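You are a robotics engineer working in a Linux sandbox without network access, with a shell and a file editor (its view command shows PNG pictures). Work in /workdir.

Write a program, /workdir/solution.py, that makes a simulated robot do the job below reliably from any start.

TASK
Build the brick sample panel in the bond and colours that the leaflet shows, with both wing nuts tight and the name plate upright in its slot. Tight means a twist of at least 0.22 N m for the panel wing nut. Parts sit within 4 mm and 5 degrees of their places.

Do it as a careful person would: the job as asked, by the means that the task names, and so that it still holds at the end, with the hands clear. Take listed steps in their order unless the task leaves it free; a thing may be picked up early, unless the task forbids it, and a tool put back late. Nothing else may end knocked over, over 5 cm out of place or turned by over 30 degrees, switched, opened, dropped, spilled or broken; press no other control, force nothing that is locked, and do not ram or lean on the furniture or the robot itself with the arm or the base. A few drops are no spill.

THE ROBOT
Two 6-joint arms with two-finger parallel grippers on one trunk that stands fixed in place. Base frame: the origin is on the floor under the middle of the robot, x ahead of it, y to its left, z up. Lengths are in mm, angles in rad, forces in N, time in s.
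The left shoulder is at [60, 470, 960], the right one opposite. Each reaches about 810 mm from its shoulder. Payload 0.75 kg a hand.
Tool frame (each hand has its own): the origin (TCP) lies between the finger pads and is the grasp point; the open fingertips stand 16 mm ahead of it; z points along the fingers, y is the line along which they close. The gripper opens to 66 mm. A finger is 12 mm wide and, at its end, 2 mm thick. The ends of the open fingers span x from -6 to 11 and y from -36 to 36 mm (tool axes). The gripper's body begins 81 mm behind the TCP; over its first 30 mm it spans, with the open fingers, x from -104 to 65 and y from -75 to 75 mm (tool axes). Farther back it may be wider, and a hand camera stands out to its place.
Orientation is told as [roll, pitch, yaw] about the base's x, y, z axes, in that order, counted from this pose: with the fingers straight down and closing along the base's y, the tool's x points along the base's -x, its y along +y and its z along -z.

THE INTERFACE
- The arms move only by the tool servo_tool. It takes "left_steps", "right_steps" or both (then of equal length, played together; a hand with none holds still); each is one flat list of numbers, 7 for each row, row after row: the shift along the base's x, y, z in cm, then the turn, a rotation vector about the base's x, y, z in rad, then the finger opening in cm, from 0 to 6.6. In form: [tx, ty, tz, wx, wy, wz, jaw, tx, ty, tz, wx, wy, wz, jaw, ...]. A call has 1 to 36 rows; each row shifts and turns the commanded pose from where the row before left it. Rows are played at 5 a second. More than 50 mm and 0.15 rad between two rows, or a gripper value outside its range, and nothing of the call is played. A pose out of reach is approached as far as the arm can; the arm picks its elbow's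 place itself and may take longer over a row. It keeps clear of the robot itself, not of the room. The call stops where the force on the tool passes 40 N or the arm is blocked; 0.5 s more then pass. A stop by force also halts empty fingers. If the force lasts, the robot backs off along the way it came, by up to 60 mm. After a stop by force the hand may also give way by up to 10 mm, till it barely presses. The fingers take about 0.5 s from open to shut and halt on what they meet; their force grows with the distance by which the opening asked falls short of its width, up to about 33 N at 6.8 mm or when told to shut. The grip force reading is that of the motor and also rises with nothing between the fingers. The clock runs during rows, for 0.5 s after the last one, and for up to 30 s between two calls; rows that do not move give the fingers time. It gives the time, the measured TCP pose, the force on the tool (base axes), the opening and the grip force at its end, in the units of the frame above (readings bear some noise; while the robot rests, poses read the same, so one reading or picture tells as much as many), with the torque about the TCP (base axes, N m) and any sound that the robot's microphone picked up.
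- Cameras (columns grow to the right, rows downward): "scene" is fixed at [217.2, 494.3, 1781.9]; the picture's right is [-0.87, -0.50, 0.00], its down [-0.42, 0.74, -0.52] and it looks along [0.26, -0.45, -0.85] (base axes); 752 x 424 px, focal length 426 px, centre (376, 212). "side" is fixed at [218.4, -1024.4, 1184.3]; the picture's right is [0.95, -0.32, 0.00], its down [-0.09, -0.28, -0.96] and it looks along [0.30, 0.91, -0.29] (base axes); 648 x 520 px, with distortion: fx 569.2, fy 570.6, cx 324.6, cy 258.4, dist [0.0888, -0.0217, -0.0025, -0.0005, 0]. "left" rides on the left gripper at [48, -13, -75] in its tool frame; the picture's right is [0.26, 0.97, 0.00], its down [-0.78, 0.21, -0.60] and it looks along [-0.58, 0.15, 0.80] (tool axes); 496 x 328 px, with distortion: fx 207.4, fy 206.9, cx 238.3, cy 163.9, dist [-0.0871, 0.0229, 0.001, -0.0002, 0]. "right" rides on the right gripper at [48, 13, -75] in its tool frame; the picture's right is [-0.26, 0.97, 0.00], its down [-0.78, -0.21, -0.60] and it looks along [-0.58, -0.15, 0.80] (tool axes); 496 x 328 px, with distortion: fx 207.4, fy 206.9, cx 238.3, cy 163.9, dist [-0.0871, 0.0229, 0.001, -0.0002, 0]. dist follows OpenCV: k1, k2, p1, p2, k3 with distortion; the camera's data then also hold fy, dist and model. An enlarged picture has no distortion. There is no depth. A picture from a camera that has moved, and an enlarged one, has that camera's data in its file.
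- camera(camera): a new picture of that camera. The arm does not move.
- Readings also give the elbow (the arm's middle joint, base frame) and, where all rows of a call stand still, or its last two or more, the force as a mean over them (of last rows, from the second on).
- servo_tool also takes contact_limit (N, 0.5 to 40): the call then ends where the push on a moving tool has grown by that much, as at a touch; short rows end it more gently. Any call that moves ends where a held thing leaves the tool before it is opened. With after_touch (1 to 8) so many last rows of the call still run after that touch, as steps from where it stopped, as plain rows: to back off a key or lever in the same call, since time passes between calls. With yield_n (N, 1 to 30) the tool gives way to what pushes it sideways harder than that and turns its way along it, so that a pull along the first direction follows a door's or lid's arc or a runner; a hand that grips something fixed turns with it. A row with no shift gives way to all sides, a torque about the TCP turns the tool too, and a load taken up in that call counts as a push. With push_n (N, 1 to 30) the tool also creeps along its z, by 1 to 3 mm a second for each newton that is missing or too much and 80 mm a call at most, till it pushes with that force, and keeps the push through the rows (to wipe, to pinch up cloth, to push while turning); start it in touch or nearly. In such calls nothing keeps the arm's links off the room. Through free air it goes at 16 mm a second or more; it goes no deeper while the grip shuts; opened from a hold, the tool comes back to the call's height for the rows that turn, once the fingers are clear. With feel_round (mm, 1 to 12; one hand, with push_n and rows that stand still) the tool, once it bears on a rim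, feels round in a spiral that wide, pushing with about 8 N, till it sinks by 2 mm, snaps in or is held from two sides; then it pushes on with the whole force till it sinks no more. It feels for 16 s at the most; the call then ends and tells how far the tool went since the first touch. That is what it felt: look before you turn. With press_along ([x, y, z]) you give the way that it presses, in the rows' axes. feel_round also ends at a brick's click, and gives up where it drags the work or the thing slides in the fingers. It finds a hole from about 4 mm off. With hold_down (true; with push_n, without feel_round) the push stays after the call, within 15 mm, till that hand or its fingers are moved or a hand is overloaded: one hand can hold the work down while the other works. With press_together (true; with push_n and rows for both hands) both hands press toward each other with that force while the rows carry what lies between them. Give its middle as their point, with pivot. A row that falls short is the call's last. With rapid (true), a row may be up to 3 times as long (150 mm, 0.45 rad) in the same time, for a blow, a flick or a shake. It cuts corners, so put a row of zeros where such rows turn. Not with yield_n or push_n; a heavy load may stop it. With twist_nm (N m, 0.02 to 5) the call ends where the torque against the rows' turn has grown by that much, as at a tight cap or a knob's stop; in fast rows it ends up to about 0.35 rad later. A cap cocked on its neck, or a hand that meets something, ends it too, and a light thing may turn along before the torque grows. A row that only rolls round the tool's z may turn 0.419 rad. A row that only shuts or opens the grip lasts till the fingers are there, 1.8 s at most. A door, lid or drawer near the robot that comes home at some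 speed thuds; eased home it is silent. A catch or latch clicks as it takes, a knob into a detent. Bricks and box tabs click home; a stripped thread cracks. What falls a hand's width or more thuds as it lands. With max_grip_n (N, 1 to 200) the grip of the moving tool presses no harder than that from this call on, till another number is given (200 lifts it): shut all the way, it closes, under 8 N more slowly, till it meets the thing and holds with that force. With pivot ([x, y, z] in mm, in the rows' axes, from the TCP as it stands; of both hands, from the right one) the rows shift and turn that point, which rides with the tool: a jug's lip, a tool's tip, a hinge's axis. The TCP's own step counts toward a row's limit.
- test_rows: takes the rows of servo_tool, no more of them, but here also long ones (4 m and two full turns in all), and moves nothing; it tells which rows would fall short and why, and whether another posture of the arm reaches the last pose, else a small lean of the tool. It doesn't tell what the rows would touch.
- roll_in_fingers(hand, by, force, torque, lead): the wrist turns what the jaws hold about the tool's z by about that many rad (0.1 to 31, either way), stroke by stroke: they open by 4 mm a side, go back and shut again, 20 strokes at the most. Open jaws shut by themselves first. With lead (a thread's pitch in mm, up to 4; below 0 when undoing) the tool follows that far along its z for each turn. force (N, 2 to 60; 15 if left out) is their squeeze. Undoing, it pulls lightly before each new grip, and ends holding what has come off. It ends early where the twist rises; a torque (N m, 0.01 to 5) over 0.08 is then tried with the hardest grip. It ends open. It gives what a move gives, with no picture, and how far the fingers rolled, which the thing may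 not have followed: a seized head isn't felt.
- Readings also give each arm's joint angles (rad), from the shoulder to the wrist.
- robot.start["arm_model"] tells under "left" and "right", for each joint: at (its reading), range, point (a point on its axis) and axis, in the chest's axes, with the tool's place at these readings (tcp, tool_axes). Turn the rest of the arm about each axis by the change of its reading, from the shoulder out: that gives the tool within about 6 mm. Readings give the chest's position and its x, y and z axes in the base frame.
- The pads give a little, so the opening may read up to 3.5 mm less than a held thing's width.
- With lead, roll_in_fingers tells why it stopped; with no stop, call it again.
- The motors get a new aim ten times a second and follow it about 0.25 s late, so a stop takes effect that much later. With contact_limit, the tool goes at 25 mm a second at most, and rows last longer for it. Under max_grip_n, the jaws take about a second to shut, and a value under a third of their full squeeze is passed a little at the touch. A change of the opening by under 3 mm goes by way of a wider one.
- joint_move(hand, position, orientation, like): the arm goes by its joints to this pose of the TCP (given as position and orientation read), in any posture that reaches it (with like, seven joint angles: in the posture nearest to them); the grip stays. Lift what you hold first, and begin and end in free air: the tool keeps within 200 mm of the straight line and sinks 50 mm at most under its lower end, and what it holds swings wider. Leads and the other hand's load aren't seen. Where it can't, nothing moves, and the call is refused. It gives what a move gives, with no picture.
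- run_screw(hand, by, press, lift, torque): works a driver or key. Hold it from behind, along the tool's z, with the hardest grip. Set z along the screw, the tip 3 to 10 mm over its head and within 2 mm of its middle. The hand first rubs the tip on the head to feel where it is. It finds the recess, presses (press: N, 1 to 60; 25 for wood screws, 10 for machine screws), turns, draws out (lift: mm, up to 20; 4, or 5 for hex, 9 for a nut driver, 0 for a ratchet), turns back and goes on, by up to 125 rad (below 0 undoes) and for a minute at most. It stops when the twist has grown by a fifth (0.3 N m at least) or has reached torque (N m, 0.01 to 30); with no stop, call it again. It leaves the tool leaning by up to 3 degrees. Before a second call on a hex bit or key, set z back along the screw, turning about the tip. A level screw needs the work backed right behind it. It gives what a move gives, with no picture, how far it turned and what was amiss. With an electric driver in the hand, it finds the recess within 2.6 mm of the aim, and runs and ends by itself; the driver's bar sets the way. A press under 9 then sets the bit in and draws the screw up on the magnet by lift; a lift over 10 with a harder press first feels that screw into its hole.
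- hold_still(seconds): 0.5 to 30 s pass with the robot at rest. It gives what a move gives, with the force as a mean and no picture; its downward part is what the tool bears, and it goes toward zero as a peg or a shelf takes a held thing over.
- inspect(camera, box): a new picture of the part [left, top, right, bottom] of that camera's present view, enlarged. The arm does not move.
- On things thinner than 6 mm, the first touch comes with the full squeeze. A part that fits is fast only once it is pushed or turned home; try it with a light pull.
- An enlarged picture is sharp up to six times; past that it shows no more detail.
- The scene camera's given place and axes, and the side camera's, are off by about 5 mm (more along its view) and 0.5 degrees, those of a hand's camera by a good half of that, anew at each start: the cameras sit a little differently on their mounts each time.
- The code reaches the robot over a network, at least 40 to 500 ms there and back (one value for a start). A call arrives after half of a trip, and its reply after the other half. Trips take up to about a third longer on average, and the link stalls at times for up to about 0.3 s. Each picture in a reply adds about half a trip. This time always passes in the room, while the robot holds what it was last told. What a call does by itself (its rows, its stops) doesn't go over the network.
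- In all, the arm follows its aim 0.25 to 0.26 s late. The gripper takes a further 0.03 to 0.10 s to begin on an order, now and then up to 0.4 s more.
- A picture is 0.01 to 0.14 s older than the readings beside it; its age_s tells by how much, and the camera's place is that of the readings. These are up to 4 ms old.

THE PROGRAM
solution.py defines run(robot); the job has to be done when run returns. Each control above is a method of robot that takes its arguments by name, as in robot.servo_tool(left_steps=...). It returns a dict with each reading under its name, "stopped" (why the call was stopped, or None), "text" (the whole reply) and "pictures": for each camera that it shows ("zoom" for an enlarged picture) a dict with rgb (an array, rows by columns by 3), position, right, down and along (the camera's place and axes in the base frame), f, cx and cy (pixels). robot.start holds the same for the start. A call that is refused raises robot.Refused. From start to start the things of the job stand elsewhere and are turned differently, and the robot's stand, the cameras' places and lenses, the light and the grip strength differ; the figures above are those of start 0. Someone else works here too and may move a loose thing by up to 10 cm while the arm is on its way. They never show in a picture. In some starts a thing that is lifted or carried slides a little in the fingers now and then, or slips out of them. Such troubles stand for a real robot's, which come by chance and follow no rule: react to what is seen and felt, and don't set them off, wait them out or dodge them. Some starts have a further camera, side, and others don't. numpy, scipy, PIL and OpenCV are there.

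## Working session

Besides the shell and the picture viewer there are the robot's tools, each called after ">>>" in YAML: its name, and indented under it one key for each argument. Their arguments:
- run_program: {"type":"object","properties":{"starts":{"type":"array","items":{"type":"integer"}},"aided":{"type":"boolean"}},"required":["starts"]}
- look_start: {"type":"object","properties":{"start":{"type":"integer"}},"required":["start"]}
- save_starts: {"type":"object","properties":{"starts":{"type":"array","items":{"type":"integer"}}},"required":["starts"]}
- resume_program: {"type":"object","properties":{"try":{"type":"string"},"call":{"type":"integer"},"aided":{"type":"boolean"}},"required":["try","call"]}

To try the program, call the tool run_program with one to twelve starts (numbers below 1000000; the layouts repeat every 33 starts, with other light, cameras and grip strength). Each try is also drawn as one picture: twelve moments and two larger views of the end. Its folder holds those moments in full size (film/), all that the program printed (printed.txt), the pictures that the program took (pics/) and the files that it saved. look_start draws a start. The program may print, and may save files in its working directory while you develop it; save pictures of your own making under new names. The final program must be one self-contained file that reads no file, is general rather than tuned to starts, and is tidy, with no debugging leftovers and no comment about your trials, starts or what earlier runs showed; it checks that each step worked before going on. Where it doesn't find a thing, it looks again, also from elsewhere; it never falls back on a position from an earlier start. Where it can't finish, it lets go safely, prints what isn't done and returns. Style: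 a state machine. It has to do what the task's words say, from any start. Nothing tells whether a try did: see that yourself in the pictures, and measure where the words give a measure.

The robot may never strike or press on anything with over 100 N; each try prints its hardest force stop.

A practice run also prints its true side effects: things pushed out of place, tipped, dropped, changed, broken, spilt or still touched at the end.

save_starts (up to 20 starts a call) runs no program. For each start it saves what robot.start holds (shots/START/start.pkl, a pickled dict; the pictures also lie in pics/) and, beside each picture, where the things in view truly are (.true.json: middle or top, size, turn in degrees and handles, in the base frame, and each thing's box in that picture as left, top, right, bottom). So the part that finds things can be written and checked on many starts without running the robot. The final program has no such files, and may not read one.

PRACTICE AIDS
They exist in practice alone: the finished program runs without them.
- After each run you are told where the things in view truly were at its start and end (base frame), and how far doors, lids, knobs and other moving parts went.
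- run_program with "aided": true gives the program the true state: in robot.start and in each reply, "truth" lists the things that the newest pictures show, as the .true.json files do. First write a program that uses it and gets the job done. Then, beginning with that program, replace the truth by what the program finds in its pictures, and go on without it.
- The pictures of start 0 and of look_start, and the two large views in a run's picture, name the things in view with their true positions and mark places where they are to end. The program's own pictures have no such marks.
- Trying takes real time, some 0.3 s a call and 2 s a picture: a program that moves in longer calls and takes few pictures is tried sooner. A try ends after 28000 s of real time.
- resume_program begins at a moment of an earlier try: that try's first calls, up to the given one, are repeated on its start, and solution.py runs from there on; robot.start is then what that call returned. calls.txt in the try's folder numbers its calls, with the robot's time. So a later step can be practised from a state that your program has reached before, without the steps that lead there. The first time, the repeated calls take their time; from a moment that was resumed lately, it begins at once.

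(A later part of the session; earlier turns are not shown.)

```bash
cd /workdir && cat src/30_vision.py src/35_search.py
```

```text
# Matching the models' edges to a picture
class View:
    """A picture with its lens. Normal coordinates are x / z and y / z in the camera's frame."""
    def __init__(self,picture):
        self.rgb=picture['rgb'].astype(np.float32); self.size=np.array(self.rgb.shape[1::-1])
        self.f=np.array([picture['f'],picture.get('fy',picture['f'])],float)
        self.centre=np.array([picture['cx'],picture['cy']],float)-0.5
        self.distortion=picture.get('dist')
        self.told=frame(axes(picture['along'],np.array(picture['down'])),picture['position'])
        self.low,self.high=(self.normal(np.array([[u,self.centre[1]],[self.centre[0],v]])).diagonal() for u,v in ((0,0),self.size))
    def pixel(self,n):
        if self.distortion is not None:
            k1,k2,p1,p2,k3=self.distortion[:5]; x,y=n[...,0],n[...,1]; r=x*x+y*y; gain=1+r*(k1+r*(k2+r*k3))
            n=np.stack([x*gain+2*p1*x*y+p2*(r+2*x*x),y*gain+p1*(r+2*y*y)+2*p2*x*y],-1)
        return n*self.f+self.centre
    def normal(self,pixels):
        n=(pixels-self.centre)/self.f
        for _ in range(0 if self.distortion is None else 12): n=n+(pixels-self.pixel(n))/self.f
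        return n
    def project(self,eye,points):
        X=(np.asarray(points,float)-eye[:3,3])@eye[:3,:3]
        return self.pixel(np.clip(X[...,:2]/np.maximum(X[...,2:],1e-3),-2,2))
    def rays(self,eye,pixels):
        n=self.normal(np.asarray(pixels,float)); return np.concatenate([n,np.ones(n.shape[:-1]+(1,))],-1)@eye[:3,:3].T
    def inside(self,pixels,margin=0): return ((pixels>=margin)&(pixels<=self.size-1-margin)).all(-1)
    def sample(self,pixels):
        count=pixels.size//2; grid=np.zeros((-(-max(count,1)//1024)*1024,2),np.float32); grid[:count]=pixels.reshape(-1,2)
        colours=cv2.remap(self.rgb,grid.reshape(-1,1024,2),None,cv2.INTER_LINEAR,borderMode=cv2.BORDER_REPLICATE)
        return colours.reshape(-1,3)[:count].reshape(pixels.shape[:-1]+(3,))

def cast(scene,origin,rays):
    """For each ray into a scene of (shape, pose) pairs: the depth, the paint and the number of what it hits first."""
    depth=np.full(len(rays),np.inf,np.float32); paint=np.full(len(rays),PAINT['unknown']); owner=np.full(len(rays),-1)
    rays=rays.astype(np.float32)
    for number,(shape,T) in enumerate(scene):
        start=((origin-T[:3,3])@T[:3,:3]).astype(np.float32); local=rays@T[:3,:3].astype(np.float32); local[local==0]=1e-9
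        t0,t1=(shape.low-start)/local,(shape.high-start)/local
        near_by=np.nonzero(np.maximum(np.minimum(t0,t1).max(1),0)<np.maximum(t0,t1).min(1))[0]
        if not len(near_by): continue
        planes=shape.planes.reshape(-1,4); slope=local[near_by]@planes[:,:3].T; slope[slope==0]=1e-9
        t=(-(planes[:,:3]@start+planes[:,3])/slope).reshape(len(near_by),-1,MOST_PLANES); slope=slope.reshape(t.shape)
        enter,leave=np.where(slope<0,t,-np.inf).max(2),np.where(slope>0,t,np.inf).min(2)
        enter[(enter>leave)|(enter<0)]=np.inf; first=enter.min(1); nearer=first<depth[near_by]; hit=near_by[nearer]
        depth[hit],paint[hit],owner[hit]=first[nearer],shape.paints[enter.argmin(1)[nearer]],number
    return depth,paint,owner

def edges_in_view(view,eye,scene,wanted):
    """The wanted things' edges that face the camera, cut to the picture: their table rows and their ends in the camera's frame."""
    table=[]
    for number in wanted:
        shape,T=scene[number]; E,R=shape.edges,T[:3,:3].T
        table.append(np.column_stack([apply(T,E[:,:3]),apply(T,E[:,3:6]),E[:,6:9]@R,E[:,9:12]@R,E[:,12:],np.full(len(E),number),np.arange(len(E))]))
    table=np.vstack(table); A,B,face1,face2,radius=table[:,:3],table[:,3:6],table[:,6:9],table[:,9:12],table[:,12]
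    to_eye=eye[:3,3]-A; across=unit(np.cross(B-A,to_eye)); ridge=unit(face1+face2)
    front1,front2,bar=(face1*to_eye).sum(1)>radius,(face2*to_eye).sum(1)>radius,(face1==face2).all(1)
    outline=across*np.where(bar,1,np.sign((across*ridge).sum(1)))[:,None]
    bulge=np.where((front1&front2&~bar)[:,None],ridge,outline)*radius[:,None]
    A,B=(A+bulge-eye[:3,3])@eye[:3,:3],(B+bulge-eye[:3,3])@eye[:3,:3]
    first,last=np.zeros(len(table)),np.ones(len(table))
    for wall in ([0,0,1,-15],[1,0,-view.low[0],0],[-1,0,view.high[0],0],[0,1,-view.low[1],0],[0,-1,view.high[1],0]):
        a,b=A@wall[:3]+wall[3],B@wall[:3]+wall[3]; t=a/np.where(a==b,1e-9,a-b)
        first=np.where(a<0,np.maximum(first,np.where(b<0,2,t)),first); last=np.where(b<0,np.minimum(last,t),last)
    keep=(front1|front2|bar)&(last>first)&(table[:,13]>0)
    return table[keep],(A+(B-A)*first[:,None])[keep],(A+(B-A)*last[:,None])[keep]

class Pieces:
    """Short visible pieces of the wanted things' edges, with the paints that the models have on their two sides."""
    def __init__(self,view,eye,scene,wanted,length=12):
        table,A,B=edges_in_view(view,eye,scene,wanted)
        a,b=A[:,:2]/A[:,2:],B[:,:2]/B[:,2:]; size=norm(b-a)*view.f[0]
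        count=np.where(size>1.5,np.maximum(1,np.round(size/length)),0).astype(int); e=np.repeat(np.arange(len(table)),count)
        along=(np.arange(len(e))-np.repeat(np.cumsum(count)-count,count)+0.5)/count[e]
        middle=a[e]+(b-a)[e]*along[:,None]; half=(b-a)[e]/count[e,None]*0.4; z=1/((1-along)/A[e,2]+along/B[e,2])
        across=unit(np.column_stack([-half[:,1],half[:,0]])); aside=2*across/view.f[0]
        probes=np.stack([middle-half,middle+half,middle-aside,middle+aside]).reshape(-1,2)
        depth,paint,owner=(found.reshape(4,-1) for found in cast(scene,eye[:3,3],np.column_stack([probes,np.ones(len(probes))])@eye[:3,:3].T))
        slack=2+np.abs(z*z*(1/B[e,2]-1/A[e,2]))/count[e]*0.5+0.01*z; foreign=owner[2:]!=table[e,16]
        sides=np.where(table[e,14:15]>=0,table[e,14:16],paint[2:].T).astype(int)
        keep=(depth[:2]>z-slack).all(0)&view.inside(view.pixel(middle),3)&~(sides==PAINT['black']).all(1)
        keep&=~(foreign&((paint[2:]==PAINT['black'])|(depth[2:]<0.9*z-slack-12))).any(0)
        self.view,self.eye,self.middle,self.half,self.across,self.sides=view,eye,middle[keep],half[keep],across[keep],sides[keep]
        self.depth,self.owner,self.edge=z[keep],table[e,16][keep].astype(int),table[e,17][keep].astype(int)
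        self.weight=(table[e,13]*np.minimum(1,size[e]/count[e]/length)**0.5)[keep]
        self.points=apply(eye,np.column_stack([self.middle,np.ones(len(self.depth))])*self.depth[:,None])
    def __len__(self): return len(self.depth)
    def response(self,centre=np.zeros(3)):
        """By how many pixels each piece moves across itself for a small shift and turn about centre."""
        push=np.column_stack([self.across,-(self.across*self.middle).sum(1)])*self.view.f[0]/self.depth[:,None]@self.eye[:3,:3].T
        return np.hstack([push,np.cross(self.points-centre,push)])
    def steps(self,reach,count):
        """The best fitting steps in colour across each piece: their offsets in pixels and their merits."""
        view=self.view; offsets=np.arange(-reach-4,reach+5)
        across=offsets[:,None,None]*self.across[:,None,None]/view.f[0]
        pixels=view.pixel(self.middle[:,None,None]+across+np.linspace(-1,1,5)[:,None]*self.half[:,None,None])
        profile=view.sample(pixels).mean(2); slope=gaussian_filter1d(profile,0.9,axis=1,order=1); level=gaussian_filter1d(profile,4,axis=1)+15
        light=(slope*unit(level)).sum(-1); strength=np.sqrt(light**2+9*norm(slope-light[...,None]*unit(level))**2)/norm(level)
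        shades=tints(np.log(profile+10)); seen=shades[:,6:-2]-shades[:,2:-6]
        expected=tints(LOG_COLOURS[self.sides[:,1]]-LOG_COLOURS[self.sides[:,0]])
        unknown=(self.sides==PAINT['unknown']).any(1)&(self.sides!=PAINT['black']).all(1)
        sure=np.where(unknown,0,np.clip(norm(expected)/0.25-0.3,0,1))[:,None]
        fit=sure*np.clip(1.1*(unit(seen)*unit(expected)[:,None]).sum(-1)+0.2,0.03,1)+(1-sure)*0.6
        a,b,c=strength[:,3:-5],strength[:,4:-4],strength[:,5:-3]
        peak=(b>a)&(b>=c)&view.inside(pixels[:,4:-4,2],1)
        merit=peak*fit*b*b/(b*b+0.03**2)*(0.7+0.3*np.minimum(b/0.15,1))
        at=offsets[4:-4]+np.clip(0.5*(a-c)/np.minimum(a-2*b+c,-1e-9),-0.5,0.5); best=np.argsort(-merit,axis=1)[:,:count]
        return np.take_along_axis(at,best,1),np.take_along_axis(merit,best,1)

def tints(log_colour):
    """A log colour as its brightness, which counts less, and two tints."""
    return np.stack([0.45*log_colour.mean(-1),log_colour[...,0]-log_colour[...,1],log_colour[...,1]-log_colour[...,2]],-1)
def matches(at,merit,moved=0.,width=0.9):
    """How well each piece lies on a step after it has moved."""
    return (merit*np.exp(-0.5*((at-np.asarray(moved)[...,None])/width)**2)).max(-1)
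def fit(J,at,merit,weight,prior,widths,starts=1):
    """The x, unit normal about prior, that moves the pieces by J x onto steps, and its information matrix."""
    size=J.shape[1]; X=np.zeros((1,size))
    if starts>1:
        random=np.random.default_rng(0)
        X=np.vstack([X,prior+random.standard_normal((60*starts,size))*random.uniform(0.3,1.3,(60*starts,1))])
        reach=int(np.abs(at).max())+3; some=random.random(len(J))<250/len(J)
        table=matches(at[some],merit[some],np.arange(-reach,reach+1.)[:,None],widths[0]); table=(table-table.mean(0))*weight[some]
        score=table[np.clip(np.rint(X@J[some].T).astype(int)+reach,0,2*reach),np.arange(some.sum())].sum(1)
        X=X[np.r_[0,np.argsort(-score)[:starts-1]]]
    for width in widths:
        miss=at-(X@J.T)[:,:,None]; share=merit*np.exp(-0.5*(miss/width)**2); total=share.sum(2)
        gain=weight/(total+0.12)/(width**2+0.3)/3
        information=(J.T*(total*gain)[:,None])@J+np.eye(size)
        X=X+np.linalg.solve(information,(((share*miss).sum(2)*gain)@J+prior-X)[...,None])[...,0]
    best=np.argmax(matches(at,merit,X@J.T,max(widths[-1],0.9))@weight-0.5*norm(X-prior)**2)
    return X[best],information[best]
def agreement(view,eye,scene,number,doubt):
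    """How much a picture speaks for one thing of a scene that may move within its doubt, its mean match, and its pose then."""
    T=scene[number][1]; pieces=Pieces(view,eye,scene,[number])
    if len(pieces)<4: return 0.,0.,T
    J=pieces.response()@adjoint(T)*doubt; spread=np.percentile(norm(J),90); at,merit=pieces.steps(int(np.clip(2.5*spread+2,4,30)),5)
    x,_=fit(J,at,merit,pieces.weight,np.zeros(6),[2,1.5,1.2,0.9,0.8],6 if spread>1.5 else 1); move=x*doubt
    match=np.average(matches(at,merit,J@x),weights=pieces.weight)
    return (match-0.22)*pieces.weight.sum()-0.25*x@x,match,T@frame(rotation(move[3:]),move[:3])
# Searching a picture for a thing that rests somewhere on the table
GRID,TILE,LEVEL=2.5,130,4.
HUES=dict(table=(0,-0.01),buff=(0.03,0.07),brown=(0.15,0.02),red=(0.62,0.12),grey=(-0.09,-0.16),yellow=(0.08,0.3))
class Search:
    """Tries models at all points of a grid between the corners low and high, by the picture's edges as they lie on level planes."""
    def __init__(self,view,eye,low,high):
        self.view,self.eye,self.low=view,eye,np.array(low,float); self.count=((np.array(high)-low)/GRID).astype(int)
        self.edges,self.evidence=functools.cache(self.edges),functools.lru_cache(100)(self.evidence)
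    def edges(self,level):
        """The merit and the direction of the edges on one plane, and where the picture covers it."""
        x,y=np.mgrid[-40:self.count[0]+40:0.5,-40:self.count[1]+40:0.5]*GRID+self.low[:,None,None]
        pixels=self.view.project(self.eye,np.dstack([x,y,np.full_like(x,level*LEVEL)]))
        shades=cv2.GaussianBlur(tints(np.log(self.view.sample(pixels)+10))*np.float32([2.2,1.3,1.3]),(0,0),0.9)
        gx,gy=np.gradient(shades,axis=(0,1)); tensor=((gx+1j*gy)[::2,::2]**2).sum(-1); strength=np.abs(tensor)
        return strength/(strength+0.03**2),np.angle(tensor),self.view.inside(pixels[::2,::2],2)
    def evidence(self,level,direction):
        merit,angle,covered=self.edges(level)
        return np.pad((merit*np.maximum(0,np.cos(angle-direction*np.pi/12))**4-0.2)*covered,100).astype(np.float32)
    def template(self,shape,pose):
        """The visible edge pieces of a model: their planes, doubled directions, offsets in grid steps and weights."""
        sight=pose[:3,3]-self.eye[:3,3]; eye=frame(axes(sight,EX+0.1*EY),self.eye[:3,3]); lens=blank_view(round(norm(sight)/1.3,-1))
        pieces=Pieces(lens,eye,[(shape,pose)],[0],16+shape.high[1]/20); level=np.rint(pieces.points[:,2]/LEVEL)
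        rays=[np.column_stack([pieces.middle+k*pieces.half,np.ones(len(pieces))])@eye[:3,:3].T for k in (-1,1)]
        a,b=(eye[:2,3]+ray[:,:2]/ray[:,2:]*(level[:,None]*LEVEL-eye[2,3]) for ray in rays)
        direction=np.rint(np.arctan2(*(b-a).T)*-24/np.pi)%24; edges=shape.edges[pieces.edge]
        used=(pieces.points[:,2]<TABLE_Z+60)|(edges[:,2]==edges[:,5])
        return np.column_stack([level,direction,np.rint(((a+b)/2-pose[:2,3])/GRID)])[used].astype(int).tolist(),pieces.weight[used]
    def candidates(self,shape,poses,count):
        """The count best places of a model that may rest in these poses, each given as at the base frame's origin."""
        best,which=np.full(self.count,-np.inf,np.float32),np.zeros(self.count,int)
        spans=[np.linspace(0,n,-(-n//TILE)+1).astype(int) for n in self.count]
        for (x0,x1),(y0,y1) in itertools.product(*(zip(ends,ends[1:]) for ends in spans)):
            for number,pose in enumerate(poses):
                score=np.zeros((x1-x0,y1-y0),np.float32)
                for (level,direction,dx,dy),weight in zip(*self.template(shape,self.placed(pose,(x0+x1)/2,(y0+y1)/2))):
                    cv2.scaleAdd(self.evidence(level,direction)[x0+dx+140:x1+dx+140,y0+dy+140:y1+dy+140],weight,score,score)
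                which[x0:x1,y0:y1][score>best[x0:x1,y0:y1]]=number; best[x0:x1,y0:y1]=np.maximum(score,best[x0:x1,y0:y1])
        peaks=np.argwhere(best==cv2.dilate(best,np.ones((7,7)))); peaks=peaks[np.argsort(-best[tuple(peaks.T)])[:count]]
        return [self.placed(poses[which[x,y]],x,y) for x,y in peaks]
    def placed(self,pose,x,y): return shifted(pose,np.r_[self.low+np.array([x,y])*GRID,0])

@functools.lru_cache(4)
def blank_view(f): return View(dict(rgb=np.zeros((600,600,1)),f=f,cx=300,cy=300,along=EZ,down=EY,position=np.zeros(3)))
def hue_of(view,eye,scene,number):
    """The name of the hue by which a thing's main paint differs from the table round it; None if too little of either shows."""
    shape,T=scene[number]; random=np.random.default_rng(0); hues=[]
    own=apply(T,random.uniform(shape.low,shape.high,(400,3))); around=np.r_[T[:2,3],TABLE_Z]+random.normal(0,(70,110,0),(400,3))
    for points,wanted in ((own,shape.paints[0]),(around,PAINT['table'])):
        pixels=view.project(eye,points); _,paint,owner=cast(scene,eye[:3,3],points-eye[:3,3])
        colours=view.sample(pixels[(paint==wanted)&view.inside(pixels)&((owner==number%len(scene))|(points is around))])
        if len(colours)<12: return None
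        clear=colours[colours.max(1)<250]; hues.append(np.median(tints(np.log((clear if len(clear)>12 else colours)+10))[:,1:],0))
    return min(HUES,key=lambda name:norm(hues[0]-hues[1]-HUES[name]))
```

```bash
cd /workdir && cat src/40_world.py src/50_hand.py
```

```text
# What is known about the room
class Trouble(Exception):
    """A step did not work out."""

class Body:
    """A thing or a camera at an uncertain pose in its parent's frame, or in the base frame if it has no parent."""
    def __init__(self,world,kind,offset,doubt=None,parent=None):
        self.world,self.kind,self.offset,self.parent=world,kind,offset,parent
        self.slot=None if doubt is None else world.reserve(doubt); self.match=None
    @property
    def shape(self): return shape_of(self.kind)
    @property
    def local(self):
        if self.slot is None: return self.offset
        error=self.world.mean[self.slot]; return self.offset@frame(rotation(error[3:]),error[:3])
    @property
    def pose(self): return self.local if self.parent is None else self.parent.pose@self.local
    def jacobian(self):
        J=np.zeros((6,len(self.world.mean))) if self.parent is None else self.parent.jacobian()
        if self.slot is not None: J[:,self.slot]=adjoint(self.pose)
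        return J
    def put(self,pose,doubt,parent=None):
        """Takes the thing to be at this pose in the base frame, and to ride with parent from now on."""
        self.parent,self.offset=parent,pose if parent is None else inverse(parent.pose)@pose
        self.world.forget(self.slot,0,doubt)
    def loosen(self,doubt): self.world.forget(self.slot,1,doubt)

def doubt_of(shift,turn):
    """Standard deviations along and about a body's own axes, given in mm and degrees."""
    return np.r_[np.broadcast_to(shift,3),np.broadcast_to(turn,3)*DEG]
def lying(shift,turn,pose=np.eye(4)):
    """The doubt of a thing that rests on the table."""
    R=np.abs(pose[:3,:3].T@rz(yaw_of(pose))); return doubt_of(R@(shift,shift,0.15),R@(0.1,0.03,turn))

class World:
    """The robot's last readings and a Kalman filter over the errors of the arms, the cameras and the things."""
    def __init__(self,robot):
        self.robot,self.readings=robot,robot.start
        self.mean,self.cov,self.things=np.zeros(0),np.zeros((0,0)),[]
        self.lenses={name:View(picture) for name,picture in robot.start['pictures'].items()}
        self.add('platform',np.eye(4),None); self.table,self.base=self.add('table',place(645,0,TABLE_Z),None),None
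        self.hands={name:Hand(self,name) for name in SIDE}
        self.cameras={name:self.hands[name].camera if name in SIDE else Body(self,'camera',lens.told,doubt_of((5,5,8),0.5)) for name,lens in self.lenses.items()}
    def call(self,control,**arguments):
        reply=getattr(self.robot,control)(**arguments)
        if 'left_position' in reply: self.readings=reply
        dbg.called(self,control,arguments,reply)
        return reply
    def reserve(self,doubt):
        slot=slice(len(self.mean),len(self.mean)+len(doubt))
        self.mean,self.cov=np.pad(self.mean,(0,len(doubt))),np.pad(self.cov,(0,len(doubt)))
        self.forget(slot,0,doubt)
        return slot
    def forget(self,slot,keep,doubt):
        self.mean[slot]*=keep; self.cov[slot]*=keep; self.cov[:,slot]*=keep; self.cov[slot,slot]+=np.diag(np.square(doubt))
    def add(self,kind,pose,doubt,parent=None):
        self.things.append(Body(self,kind,pose,doubt,parent)); return self.things[-1]
    def add_seen(self,kind,pose,name,view):
        """Adds a thing that was found on the table in a picture; its place errs as that camera's does."""
        thing=self.add(kind,pose,lying(2,min(8,120/shape_of(kind).high[1]),pose)); camera=self.cameras[name]
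        response=Pieces(view,camera.pose,[(thing.shape,pose)],[0]).response(); free=np.kron(np.eye(2),pose[:3,:3].T)[:,[0,1,5]]
        carry=np.eye(len(self.mean)); carry[thing.slot]+=free@np.linalg.lstsq(response@adjoint(pose)@free,response@camera.jacobian(),rcond=1e-4)[0]
        self.cov=carry@self.cov@carry.T
        return thing
    def bodies(self): return self.things+[part for hand in self.hands.values() for part in hand.parts()]
    def scene(self): return [(body.shape,body.pose) for body in self.bodies()]
    def picture(self,name,at=None,span=None):
        """A camera's picture; given a point and a span in mm, it is enlarged to about that much around the point."""
        lens,eye=self.lenses[name],self.cameras[name].pose
        zoom=1 if at is None else min(6,lens.size[1]*norm(at-eye[:3,3])/lens.f[1]/span)
        if zoom<1.2: return View(self.call('camera',camera=name)['pictures'][name])
        half=lens.size/zoom/2; middle=np.clip(lens.project(eye,at),half,lens.size-half)
        return View(self.call('inspect',camera=name,box=[int(v) for v in np.r_[middle-half,middle+half]])['pictures']['zoom'])
    def mosaic(self,corners,grain):
        """The scene camera's view of the space within these corners, pieced together from enlarged pictures, at grain mm a pixel."""
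        lens,eye=self.lenses['scene'],self.cameras['scene'].pose; pixels=lens.project(eye,corners)
        low,high=np.clip([pixels.min(0),pixels.max(0)],0,lens.size).astype(int)
        zoom=np.clip(norm(np.mean(corners,0)-eye[:3,3])/lens.f[1]/grain,1,6); tile=(lens.size/zoom).astype(int)
        whole=View(dict(self.robot.start['pictures']['scene'],dist=None,rgb=np.zeros((*((high-low)*zoom).astype(int)[::-1],3)),
            f=lens.f[0]*zoom,fy=lens.f[0]*zoom,cx=(lens.centre[0]+0.5-low[0])*zoom,cy=(lens.centre[1]+0.5-low[1])*zoom))
        for corner in itertools.product(*(range(a,b,size-4) for a,b,size in zip(low,high,tile))):
            corner=np.clip(np.array(corner)-2,0,lens.size-tile)
            part=View(self.call('inspect',camera='scene',box=[int(v) for v in np.r_[corner,corner+tile]])['pictures']['zoom'])
            scale=whole.f/part.f; warp=np.column_stack([np.diag(scale),whole.centre-scale*part.centre])
            cv2.warpAffine(part.rgb,warp,whole.size.tolist(),whole.rgb,cv2.INTER_LINEAR,cv2.BORDER_TRANSPARENT)
        return whole
    def look(self,name,at=None,span=None):
        view=self.picture(name,at,span); self.learn(name,view); return view
    def learn(self,name,view,only=None):
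        """Corrects the filter by a picture and notes in each thing's match how well it lies on the picture's edges."""
        camera,bodies=self.cameras[name],self.bodies()
        for hand in self.hands.values(): hand.drift()
        for thing in self.things:
            if thing.slot is not None: thing.loosen(doubt_of(0.05,0.01))
        wanted=[i for i,body in enumerate(bodies) if (body in only if only else not body.kind.startswith('finger') or body.parent.free())]
        start,root=self.mean.copy(),np.linalg.cholesky(self.cov+1e-13*np.eye(len(self.mean))); x=np.zeros(len(start))
        quality,information=0.,None
        for widths in (None,[2,1.5,1.2,1,0.8],[1.2,0.9,0.7,0.7]):
            pieces=Pieces(view,camera.pose,self.scene(),wanted)
            if len(pieces)<6: break
            response,J,eye=pieces.response(),np.zeros((len(pieces),len(x))),camera.jacobian()
            for i in set(pieces.owner): J[pieces.owner==i]=response[pieces.owner==i]@((bodies[i].jacobian()-eye)@root)
            if widths is None:
                spread=np.percentile(norm(J),90); at,merit=pieces.steps(int(np.clip(2.5*spread+3,6,50)),8)
                main=np.linalg.svd(J,full_matrices=False)[2][:18]
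                step=fit(J@main.T,at,merit,pieces.weight,np.zeros(len(main)),[2.5,2.5,2,2,1.6,1.3,1],20 if spread>2.5 else 4)[0]@main
            else:
                at,merit=pieces.steps(6,3); step,information=fit(J,at,merit,pieces.weight,-x,widths)
            x=x+step; self.mean=start+root@x; match=matches(at,merit,J@step); quality=np.average(match,weights=pieces.weight)
        for thing in self.things: thing.match=None
        if information is None or quality<0.25: self.mean=start
        else:
            self.cov=root@np.linalg.solve(information,root.T); self.cov=(self.cov+self.cov.T)/2
            for i in set(pieces.owner):
                own=pieces.owner==i
                if own.sum()>=6: bodies[i].match=np.average(match[own],weights=pieces.weight[own])
        dbg.learnt(self,name,view,start,quality,len(pieces),norm(x))
        return quality
    def locate(self,thing,poses,doubt,views):
        """Takes a thing to be near that pose which the pictures, given by their cameras' names, bear out best; the first is its own."""
        number,scene,scores=self.things.index(thing),self.scene(),[]
        for pose in poses:
            scene[number]=thing.shape,pose
            scores.append(sum(agreement(view,self.cameras[name].pose,scene,number,doubt)[0] for name,view in views.items()))
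        if max(scores)>scores[0]+1.5: thing.put(poses[np.argmax(scores)],doubt,thing.parent); dbg.say('RELOCATED',np.argmax(scores),np.array(scores))
        else: thing.loosen(doubt)
        seen=[]
        for name,view in views.items(): self.learn(name,view); seen.append(thing.match or 0)
        thing.match=max(seen); dbg.say('located',thing.kind,np.array(seen)*10)
    def obstacles(self,ignore,berth=0.):
        """The planes of the solids of all things but these; the parts that are built in count as larger by the berth."""
        def planes(thing): return thing.shape.bounds@inverse(thing.pose)-[0,0,0,berth*(thing.parent is self.base and thing is not self.table)]
        return np.vstack([planes(thing) for thing in self.things if thing not in ignore]).astype(np.float32)
# An arm with its gripper
ARM_DOUBT=DEG*np.r_[1.1,0.7,0.9,2.5,1.6,3.5,0.03,0.08,0.3,0.4,0.4,0.25,0.25,0.25]
POSTURE_DOUBT=DEG*np.array([0.07,0.09,0.11,0.2,0.2,0.25])
OPEN,SHOULDER_LIFTS=66.,11.9
DROOP=np.array([0,0.0029,0.0011,0.01,0.008,0.008])
SAG=np.array([0,0.006,0.005,0.025,0.012,0.02])
STICKING=np.array([0.0021,0.002,0.0015,0.0025,0.004,0.002])
STICKING_PER_NM=np.array([0,0.0018,0.0013,0.005,0.002,0])
JOINT_MARGIN=np.array([0,0.03,0.09,0.1,0.1,0.1])
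LEVERS,TURN_COSTS=np.array([700,700,500,250,280,200]),np.array([600,600,450,270,270,250])
LIMBS=np.vstack([np.linspace([1,0,0],[0,1,0],5)[2:],np.linspace([0,1,0],[0,0,1],9)[1:]])
def room_between(balls,others):
    """The least distance between two sets of balls."""
    squares=(balls[:,:3]**2).sum(1)[:,None]+(others[:,:3]**2).sum(1)-2*balls[:,:3]@others[:,:3].T
    return (np.sqrt(np.abs(squares))-balls[:,3:]-others[:,3]).min()

class Hand:
    """Moves are given as true tool poses; the joints' errors and their friction are allowed for here."""
    def __init__(self,world,name):
        self.world,self.name,self.side=world,name,SIDE[name]
        self.stand=Body(world,'stand',np.eye(4),doubt_of(1,0.08)); self.stand.offset=frame(p=shoulder(self.side))
        self.slot=world.reserve(np.r_[ARM_DOUBT,POSTURE_DOUBT])
        self.camera=Body(world,'camera',camera_mount(self.side),doubt_of(2.7,0.28),self)
        self.fingers=[Body(world,'finger '+sign,np.eye(4),None,self) for sign in '-+']; self.body=Body(world,'gripper',np.eye(4),None,self)
        self.load,self.jaw,self.aim,self.seen_at=0.,OPEN,self.q,self.q
        self.lag=np.tile([0.,1.,1.,1.],(6,1)); self.lag_cov=np.tile(np.diag([0.002,0.2,0.3,0.2])**2,(6,1,1)); self.known=None
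    def reading(self,key): return self.world.readings[self.name+'_'+key]
    @property
    def q(self): return np.delete(np.array(self.reading('joint angles'),float),2)
    @property
    def wrist(self): return 1 if self.reading('joint angles')[5]>0 else -1
    @property
    def gap(self): return self.reading('finger_gap')
    @property
    def held(self): return next((thing for thing in self.world.things if thing.parent is self),None)
    def free(self): return self.held is None and abs(self.gap-self.jaw)<1
    def error_terms(self,q):
        """The joints' errors are offsets, give under load, play and a part that changes with the posture."""
        torque=gravity(self.side,q,self.load)
        return np.hstack([np.eye(6),np.diag(torque-[0,7.5,3.8,0,0,0])[:,1:],np.diag(np.tanh(torque/0.05))[:,3:],np.eye(6)])
    def pose_at(self,q):
        return self.stand.pose@shifted(chain(self.side,q+self.error_terms(q)@self.world.mean[self.slot])[0],-shoulder(self.side))
    @property
    def pose(self):
        key=(self.world.readings['time'],self.load,self.world.mean[self.stand.slot.start:self.slot.stop].tobytes())
        if self.known is None or self.known[0]!=key: self.known=key,self.pose_at(self.q)
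        return self.known[1]
    def jacobian(self):
        terms=self.error_terms(self.q); _,directions,points=chain(self.side,self.q+terms@self.world.mean[self.slot])
        J=self.stand.jacobian(); J[:,self.slot]=np.hstack([np.cross(points,directions),directions]).T@terms
        return J
    def drift(self):
        """Lets the part of the errors that changes with the posture fade after a move."""
        moved=np.abs(self.q-self.seen_at).max(); keep=np.exp(-moved/0.3); self.seen_at=self.q
        self.world.forget(slice(self.slot.stop-6,self.slot.stop),keep,np.sqrt(POSTURE_DOUBT**2*(1-keep**2)+(0.04*DEG)**2*(moved>0)))
    def parts(self):
        for finger,k in zip(self.fingers,(-1,1)): finger.offset=frame(p=k*self.gap/2*EY)
        points=chain(self.side,self.q)[2]
        limbs=[Body(self.world,'limb',frame(axes(b-a,np.cross(b-a,EZ)+1e-6*EY),a)) for a,b in (points[1:3],points[2:4])]
        return self.fingers+[self.body]+limbs
    def joints_for(self,T):
        """The joint readings at which the tool is truly at T, or None if it cannot get there."""
        nominal=shifted(inverse(self.stand.pose)@T,shoulder(self.side)); exact=joint_angles(self.side,nominal,self.wrist)
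        if np.isnan(exact).any(): return None
        q=exact-self.error_terms(exact)@self.world.mean[self.slot]; q=exact-self.error_terms(q)@self.world.mean[self.slot]
        return q if self.allows(q) else None
    def allows(self,q,margin=0): return (q>JOINT_LOW[self.wrist]+margin).all() and (q<JOINT_HIGH[self.wrist]-margin).all()
    def filling(self,gap=None,bare=False):
        """A function from the joint readings to balls (x, y, z, radius) that fill the arm and, unless bare, what it holds."""
        held=None if bare else self.held; gap=self.gap if held is not None else self.jaw if gap is None else gap
        own=[self.body.shape.balls]+[finger.shape.balls+[0,k*gap/2,0,0] for finger,k in zip(self.fingers,(-1,1))]
        if held is not None: own.append(np.column_stack([apply(held.local,held.shape.balls[:,:3]),held.shape.balls[:,3]]))
        own=np.vstack(own); radii=np.r_[own[:,3],np.full(len(LIMBS),35)]; errors=self.error_terms(self.q)@self.world.mean[self.slot]
        def balls(q):
            T,_,points=chain(self.side,q+errors)
            return np.column_stack([np.vstack([apply(T,own[:,:3]),LIMBS@points[1:4]]),radii]).astype(np.float32)
        return balls
    def clearance(self,gap=None,ignore=(),alone=False,berth=0.):
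        """A function from the joint readings to the room around the arm; alone leaves out the other arm and what is held."""
        planes,balls=self.world.obstacles([self.held,*ignore],berth),self.filling(gap,alone); other=self.other.filling()(self.other.q)
        normals,offsets=planes[:,:,:3].transpose(1,0,2).reshape(-1,3),planes[:,:,3].T.reshape(-1,1)
        def room(q):
            own=balls(q); outside=(normals@own[:,:3].T+offsets).reshape(MOST_PLANES,-1,len(own)).max(0)
            return min((outside-own[:,3]).min(),np.inf if alone else room_between(own,other))
        return room
    def room_at(self,poses,gap,ignore=(),margin=1.,berth=0.):
        """The least room around the bare arm at these tool poses; -inf if one is not well within reach."""
        qs=[]
        for T in poses:
            q=self.joints_for(T)
            if q is None or not self.allows(q,margin*JOINT_MARGIN) or qs and np.abs(q-qs[-1]).max()>2: return -np.inf
            qs.append(q)
        return min(map(self.clearance(gap,ignore,True,berth),qs))
    @property
    def other(self): return self.world.hands['right' if self.side>0 else 'left']
    def lag_terms(self,q):
        """What makes a joint trail its aim: an offset, the arm's weight, the load and the friction."""
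        own,loaded=gravity(self.side,q,0),gravity(self.side,q,self.load)
        return np.column_stack([np.ones(6),-DROOP*own,-SAG*(loaded-own),STICKING+STICKING_PER_NM*np.abs(loaded)])
    def friction(self,q):
        """How far each joint's aim must lead it: a part that holds the weight and a part for the direction."""
        terms=self.lag_terms(q)*self.lag; return terms[:,:3].sum(1),terms[:,3]
    def liftable(self,qs):
        """Far out with a heavy load the shoulder holds but does not lift; the other joints make up for a little of that."""
        last=self.q
        for q in qs:
            if 0<last[1]-q[1]<0.08 and gravity(self.side,last,self.load)[1]>SHOULDER_LIFTS:
                wanted,q=chain(self.side,q)[0]@self.held.local,np.r_[q[0],last[1],q[2:]]
                for _ in range(3):
                    T,directions,points=chain(self.side,q); T=T@self.held.local
                    J=np.hstack([np.cross(directions,T[:3,3]-points),120*directions]).T*[1,0,1,1,1,1]
                    q=q+np.linalg.lstsq(J,difference(T,wanted)*np.repeat([1,120],3),rcond=None)[0]
                q[2]=max(q[2],JOINT_LOW[1][2])
            last=q
            yield q
    def aims(self,qs):
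        """The aims that take the joints through these readings against their friction, and the joints' last directions."""
        aims,last,direction=[],self.q,None
        for q in qs:
            hold,stick=self.friction(q)
            if direction is None: direction=np.clip((self.aim-last-hold)/stick,-0.5,0.5)
            moving=np.abs(q-last)>0.0012; direction=np.where(moving,np.sign(q-last),direction)
            if not aims: aims.append(last+hold+0.8*direction*stick)
            last=np.where(moving,q,last); aims.append(last+hold+direction*stick)
        return aims,direction
    def rows(self,aims,jaws):
        rows,A=[],chain(self.side,self.aim)[0]
        for aim,jaw in zip(aims,jaws):
            B=chain(self.side,aim)[0]; d=difference(A,B); count=int(max(1,np.ceil(norm(d[:3])/49.5),np.ceil(norm(d[3:])/0.149))); A=B
            rows+=[[float(v) for v in np.r_[d[:3]/10/count,d[3:]/count,np.clip(jaw,0,OPEN)/10]]]*count
        return rows
    def send(self,aims,jaws,**options):
        """Plays aims; returns why the robot stopped or fell short, or None."""
        rows=self.rows(aims,jaws); self.aim,self.jaw=aims[-1],jaws[-1]
        for first in range(0,len(rows),36):
            reply=self.world.call('servo_tool',**{self.name+'_steps':sum(rows[first:first+36],[])},**options)
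            why=reply['stopped'] or next((key for key in reply if 'out of reach' in key),None)
            if why:
                self.take_over(); return why
        return None
    def play(self,qs,jaw=None,touch=False,**options):
        """Takes the joints through these readings; unless the tool is to touch something, the result teaches the friction."""
        start=self.q; aims,direction=self.aims(qs if touch else list(self.liftable(qs))); jaws=np.broadcast_to(self.jaw if jaw is None else jaw,len(qs))
        why=self.send(aims,np.r_[self.jaw if np.ndim(jaw) else jaws[0],jaws],**options)
        dbg.played(self,start,qs,direction,touch,why)
        if why and 'force' in why and not touch: raise Trouble(f'the {self.name} hand has met something')
        if not why and not touch: self.learn_friction(start,direction)
        return why
    def learn_friction(self,start,direction):
        terms=self.lag_terms(self.q); terms[:,3]*=direction; miss=self.aim-self.q-(terms*self.lag).sum(1)
        self.lag_cov+=np.diag([0.0004+0.001*min(1,np.abs(self.q-start).max()),0.005,0.01,0.01])**2
        for j in np.nonzero(np.abs(direction)==1)[0]:
            if abs(self.q[j]-start[j])>0.001 or miss[j]*direction[j]>0:
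                P=self.lag_cov[j]; gain=P@terms[j]/(terms[j]@P@terms[j]+0.002**2)
                self.lag[j]+=gain*np.clip(miss[j],-0.012,0.012); self.lag_cov[j]=P-np.outer(gain,terms[j]@P)
    def path(self,poses,step=30,turn=0.12):
        """Joint readings along straight lines through these poses."""
        qs,A=[self.q],self.pose
        for B in poses:
            for T in between(A,B,step,turn):
                q=self.joints_for(T)
                if q is None or np.abs(q-qs[-1]).max()>1.5: raise Trouble(f'the {self.name} hand cannot reach a pose')
                qs+=list(np.linspace(qs[-1],q,int(np.abs(q-qs[-1]).max()/0.2)+2)[1:])
            A=B
        return qs[1:]
    def move(self,*poses,step=30,turn=0.12,**options): return self.play(self.path(poses,step,turn),**options)
    def sweep(self,corners,step):
        """Rows along straight lines in joint space, with a soft start and end."""
        marks=[0.]
        for a,b in zip(corners,corners[1:]):
            shift,turn=2*norm(difference(chain(self.side,0.75*a+0.25*b)[0],chain(self.side,0.25*a+0.75*b)[0]).reshape(2,3))
            marks.append(marks[-1]+max(np.abs(b-a).max()/0.17,shift/step,turn/0.135,1e-3))
        t=np.cumsum(np.r_[0.5,np.ones(int(marks[-1])),0.5]); t*=marks[-1]/t[-1]
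        return list(np.column_stack([np.interp(t,marks,angles) for angles in np.array(corners).T]))
    def waypoints(self,start,goal):
        """Postures beside both ends, and then along the direct way with the tool raised, drawn back or moved toward its home."""
        for q,x,y,z,size in itertools.product((start,goal),(-1,0),(-1,0,1),(0,1),(45,120)):
            if x or y or z: yield self.joints_for(shifted(self.pose_at(q),size*np.array([x,y,z])))
        random=np.random.default_rng(1)
        while True:
            T=self.pose_at(start+(goal-start)*np.clip(random.uniform(-0.4,1.4),0,1)); size=25+330*random.random()**2
            shift=random.uniform([-0.9,-0.6,-0.2],[0.3,0.6,1])*size+random.choice([0,0,random.random()])*(home(self)-T)[:3,3]
            yield self.joints_for(shifted(T,shift) if random.random()<0.85 else back(T,size))
    def route(self,goal,gap=None,ignore=()):
        """The corners of a short clear way to these joint readings, or None. Near its ends it may be as tight as they are."""
        room=self.clearance(gap,ignore); ends=[(chain(self.side,q)[0][:3,3],room(q)) for q in (self.q,goal)]
        def spare(q):
            here=chain(self.side,q)[0][:3,3]
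            return room(q)-min(22,*(tight-2+0.15*math.dist(here,tip) for tip,tight in ends))
        def clear(a,b):
            length,unseen=np.abs(b-a)@LEVERS,[(0.,1.)]
            for low,high in unseen:
                if (high-low)*length>10:
                    middle=(low+high)/2; left=spare(a+(b-a)*middle); sure=(left+2)/length
                    if left<0: return False
                    unseen+=[(low,middle-sure),(middle+sure,high)]
            return True
        if clear(self.q,goal): return [self.q,goal]
        nodes,checked,waypoints=[self.q,goal],{(0,1):False},self.waypoints(self.q,goal)
        for count in (60,200):
            nodes+=[q for q in itertools.islice(waypoints,count) if q is not None and spare(q)>0]
            costs=cdist(nodes*TURN_COSTS[None],nodes*TURN_COSTS[None])+60
            for leg in (leg for leg in checked if not checked[leg]): costs[leg]=costs[leg[::-1]]=0
            for _ in range(5*count):
                before,way=dijkstra(costs,indices=1,return_predecessors=True)[1],[0]
                if before[0]<0: break
                while way[-1]!=1: way.append(before[way[-1]])
                for leg in zip(way,way[1:]):
                    if leg not in checked: checked[leg]=clear(nodes[leg[0]],nodes[leg[1]])
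                    if not checked[leg]:
                        costs[leg]=costs[leg[::-1]]=0; break
                else: return [nodes[number] for number in way]
        return None
    def travel(self,T,jaw=None,step=45,ignore=()):
        """Goes to a pose by a clear way; if there is none, the other hand, unless it holds something, goes home first."""
        goal=self.joints_for(T)
        if goal is None: raise Trouble(f'the {self.name} hand cannot reach a pose')
        corners=self.route(goal,jaw,ignore)
        if corners is None and self.other.held is None and not at_home(self.other):
            self.other.follow(self.other.route(self.other.joints_for(home(self.other))),None,step); corners=self.route(goal,jaw,ignore)
        self.follow(corners,jaw,step)
    def follow(self,corners,jaw,step):
        if corners is None: raise Trouble(f'the {self.name} hand finds no clear way')
        why=self.play(self.sweep(corners,step),jaw)
        if why: raise Trouble(why)
        if self.load>0.1: self.come_to_rest()
    def come_to_rest(self):
        for _ in range(5):
            before=self.pose[:3,3]; self.world.call('hold_still',seconds=0.5)
            if norm(self.pose[:3,3]-before)<1: return
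    def settle(self,target,points=((0,0,0),),tolerance=1.,tries=4):
        """Corrects the tool till these points of its frame lie within tolerance of where the target pose has them."""
        for _ in range(tries):
            if (np.abs(apply(self.pose,points)-apply(target,points))<=tolerance).all(): return True
            self.move(target)
        return (np.abs(apply(self.pose,points)-apply(target,points))<=tolerance).all()
    def grip(self,jaw,rows=1,**options): return self.send([self.aim]*rows,[jaw]*rows,**options)
    def take_over(self):
        """Makes the robot's commanded pose known, by a joint move to the aims that hold the tool where it is."""
        self.aim=self.q+self.friction(self.q)[0]; T=chain(self.side,self.aim)[0]; angles=Rotation.from_matrix(T[:3,:3]@DOWN).as_euler('xyz')
        self.world.call('joint_move',hand=self.name,position=T[:3,3].tolist(),orientation=angles.tolist(),like=np.insert(self.aim,2,0).tolist())
```

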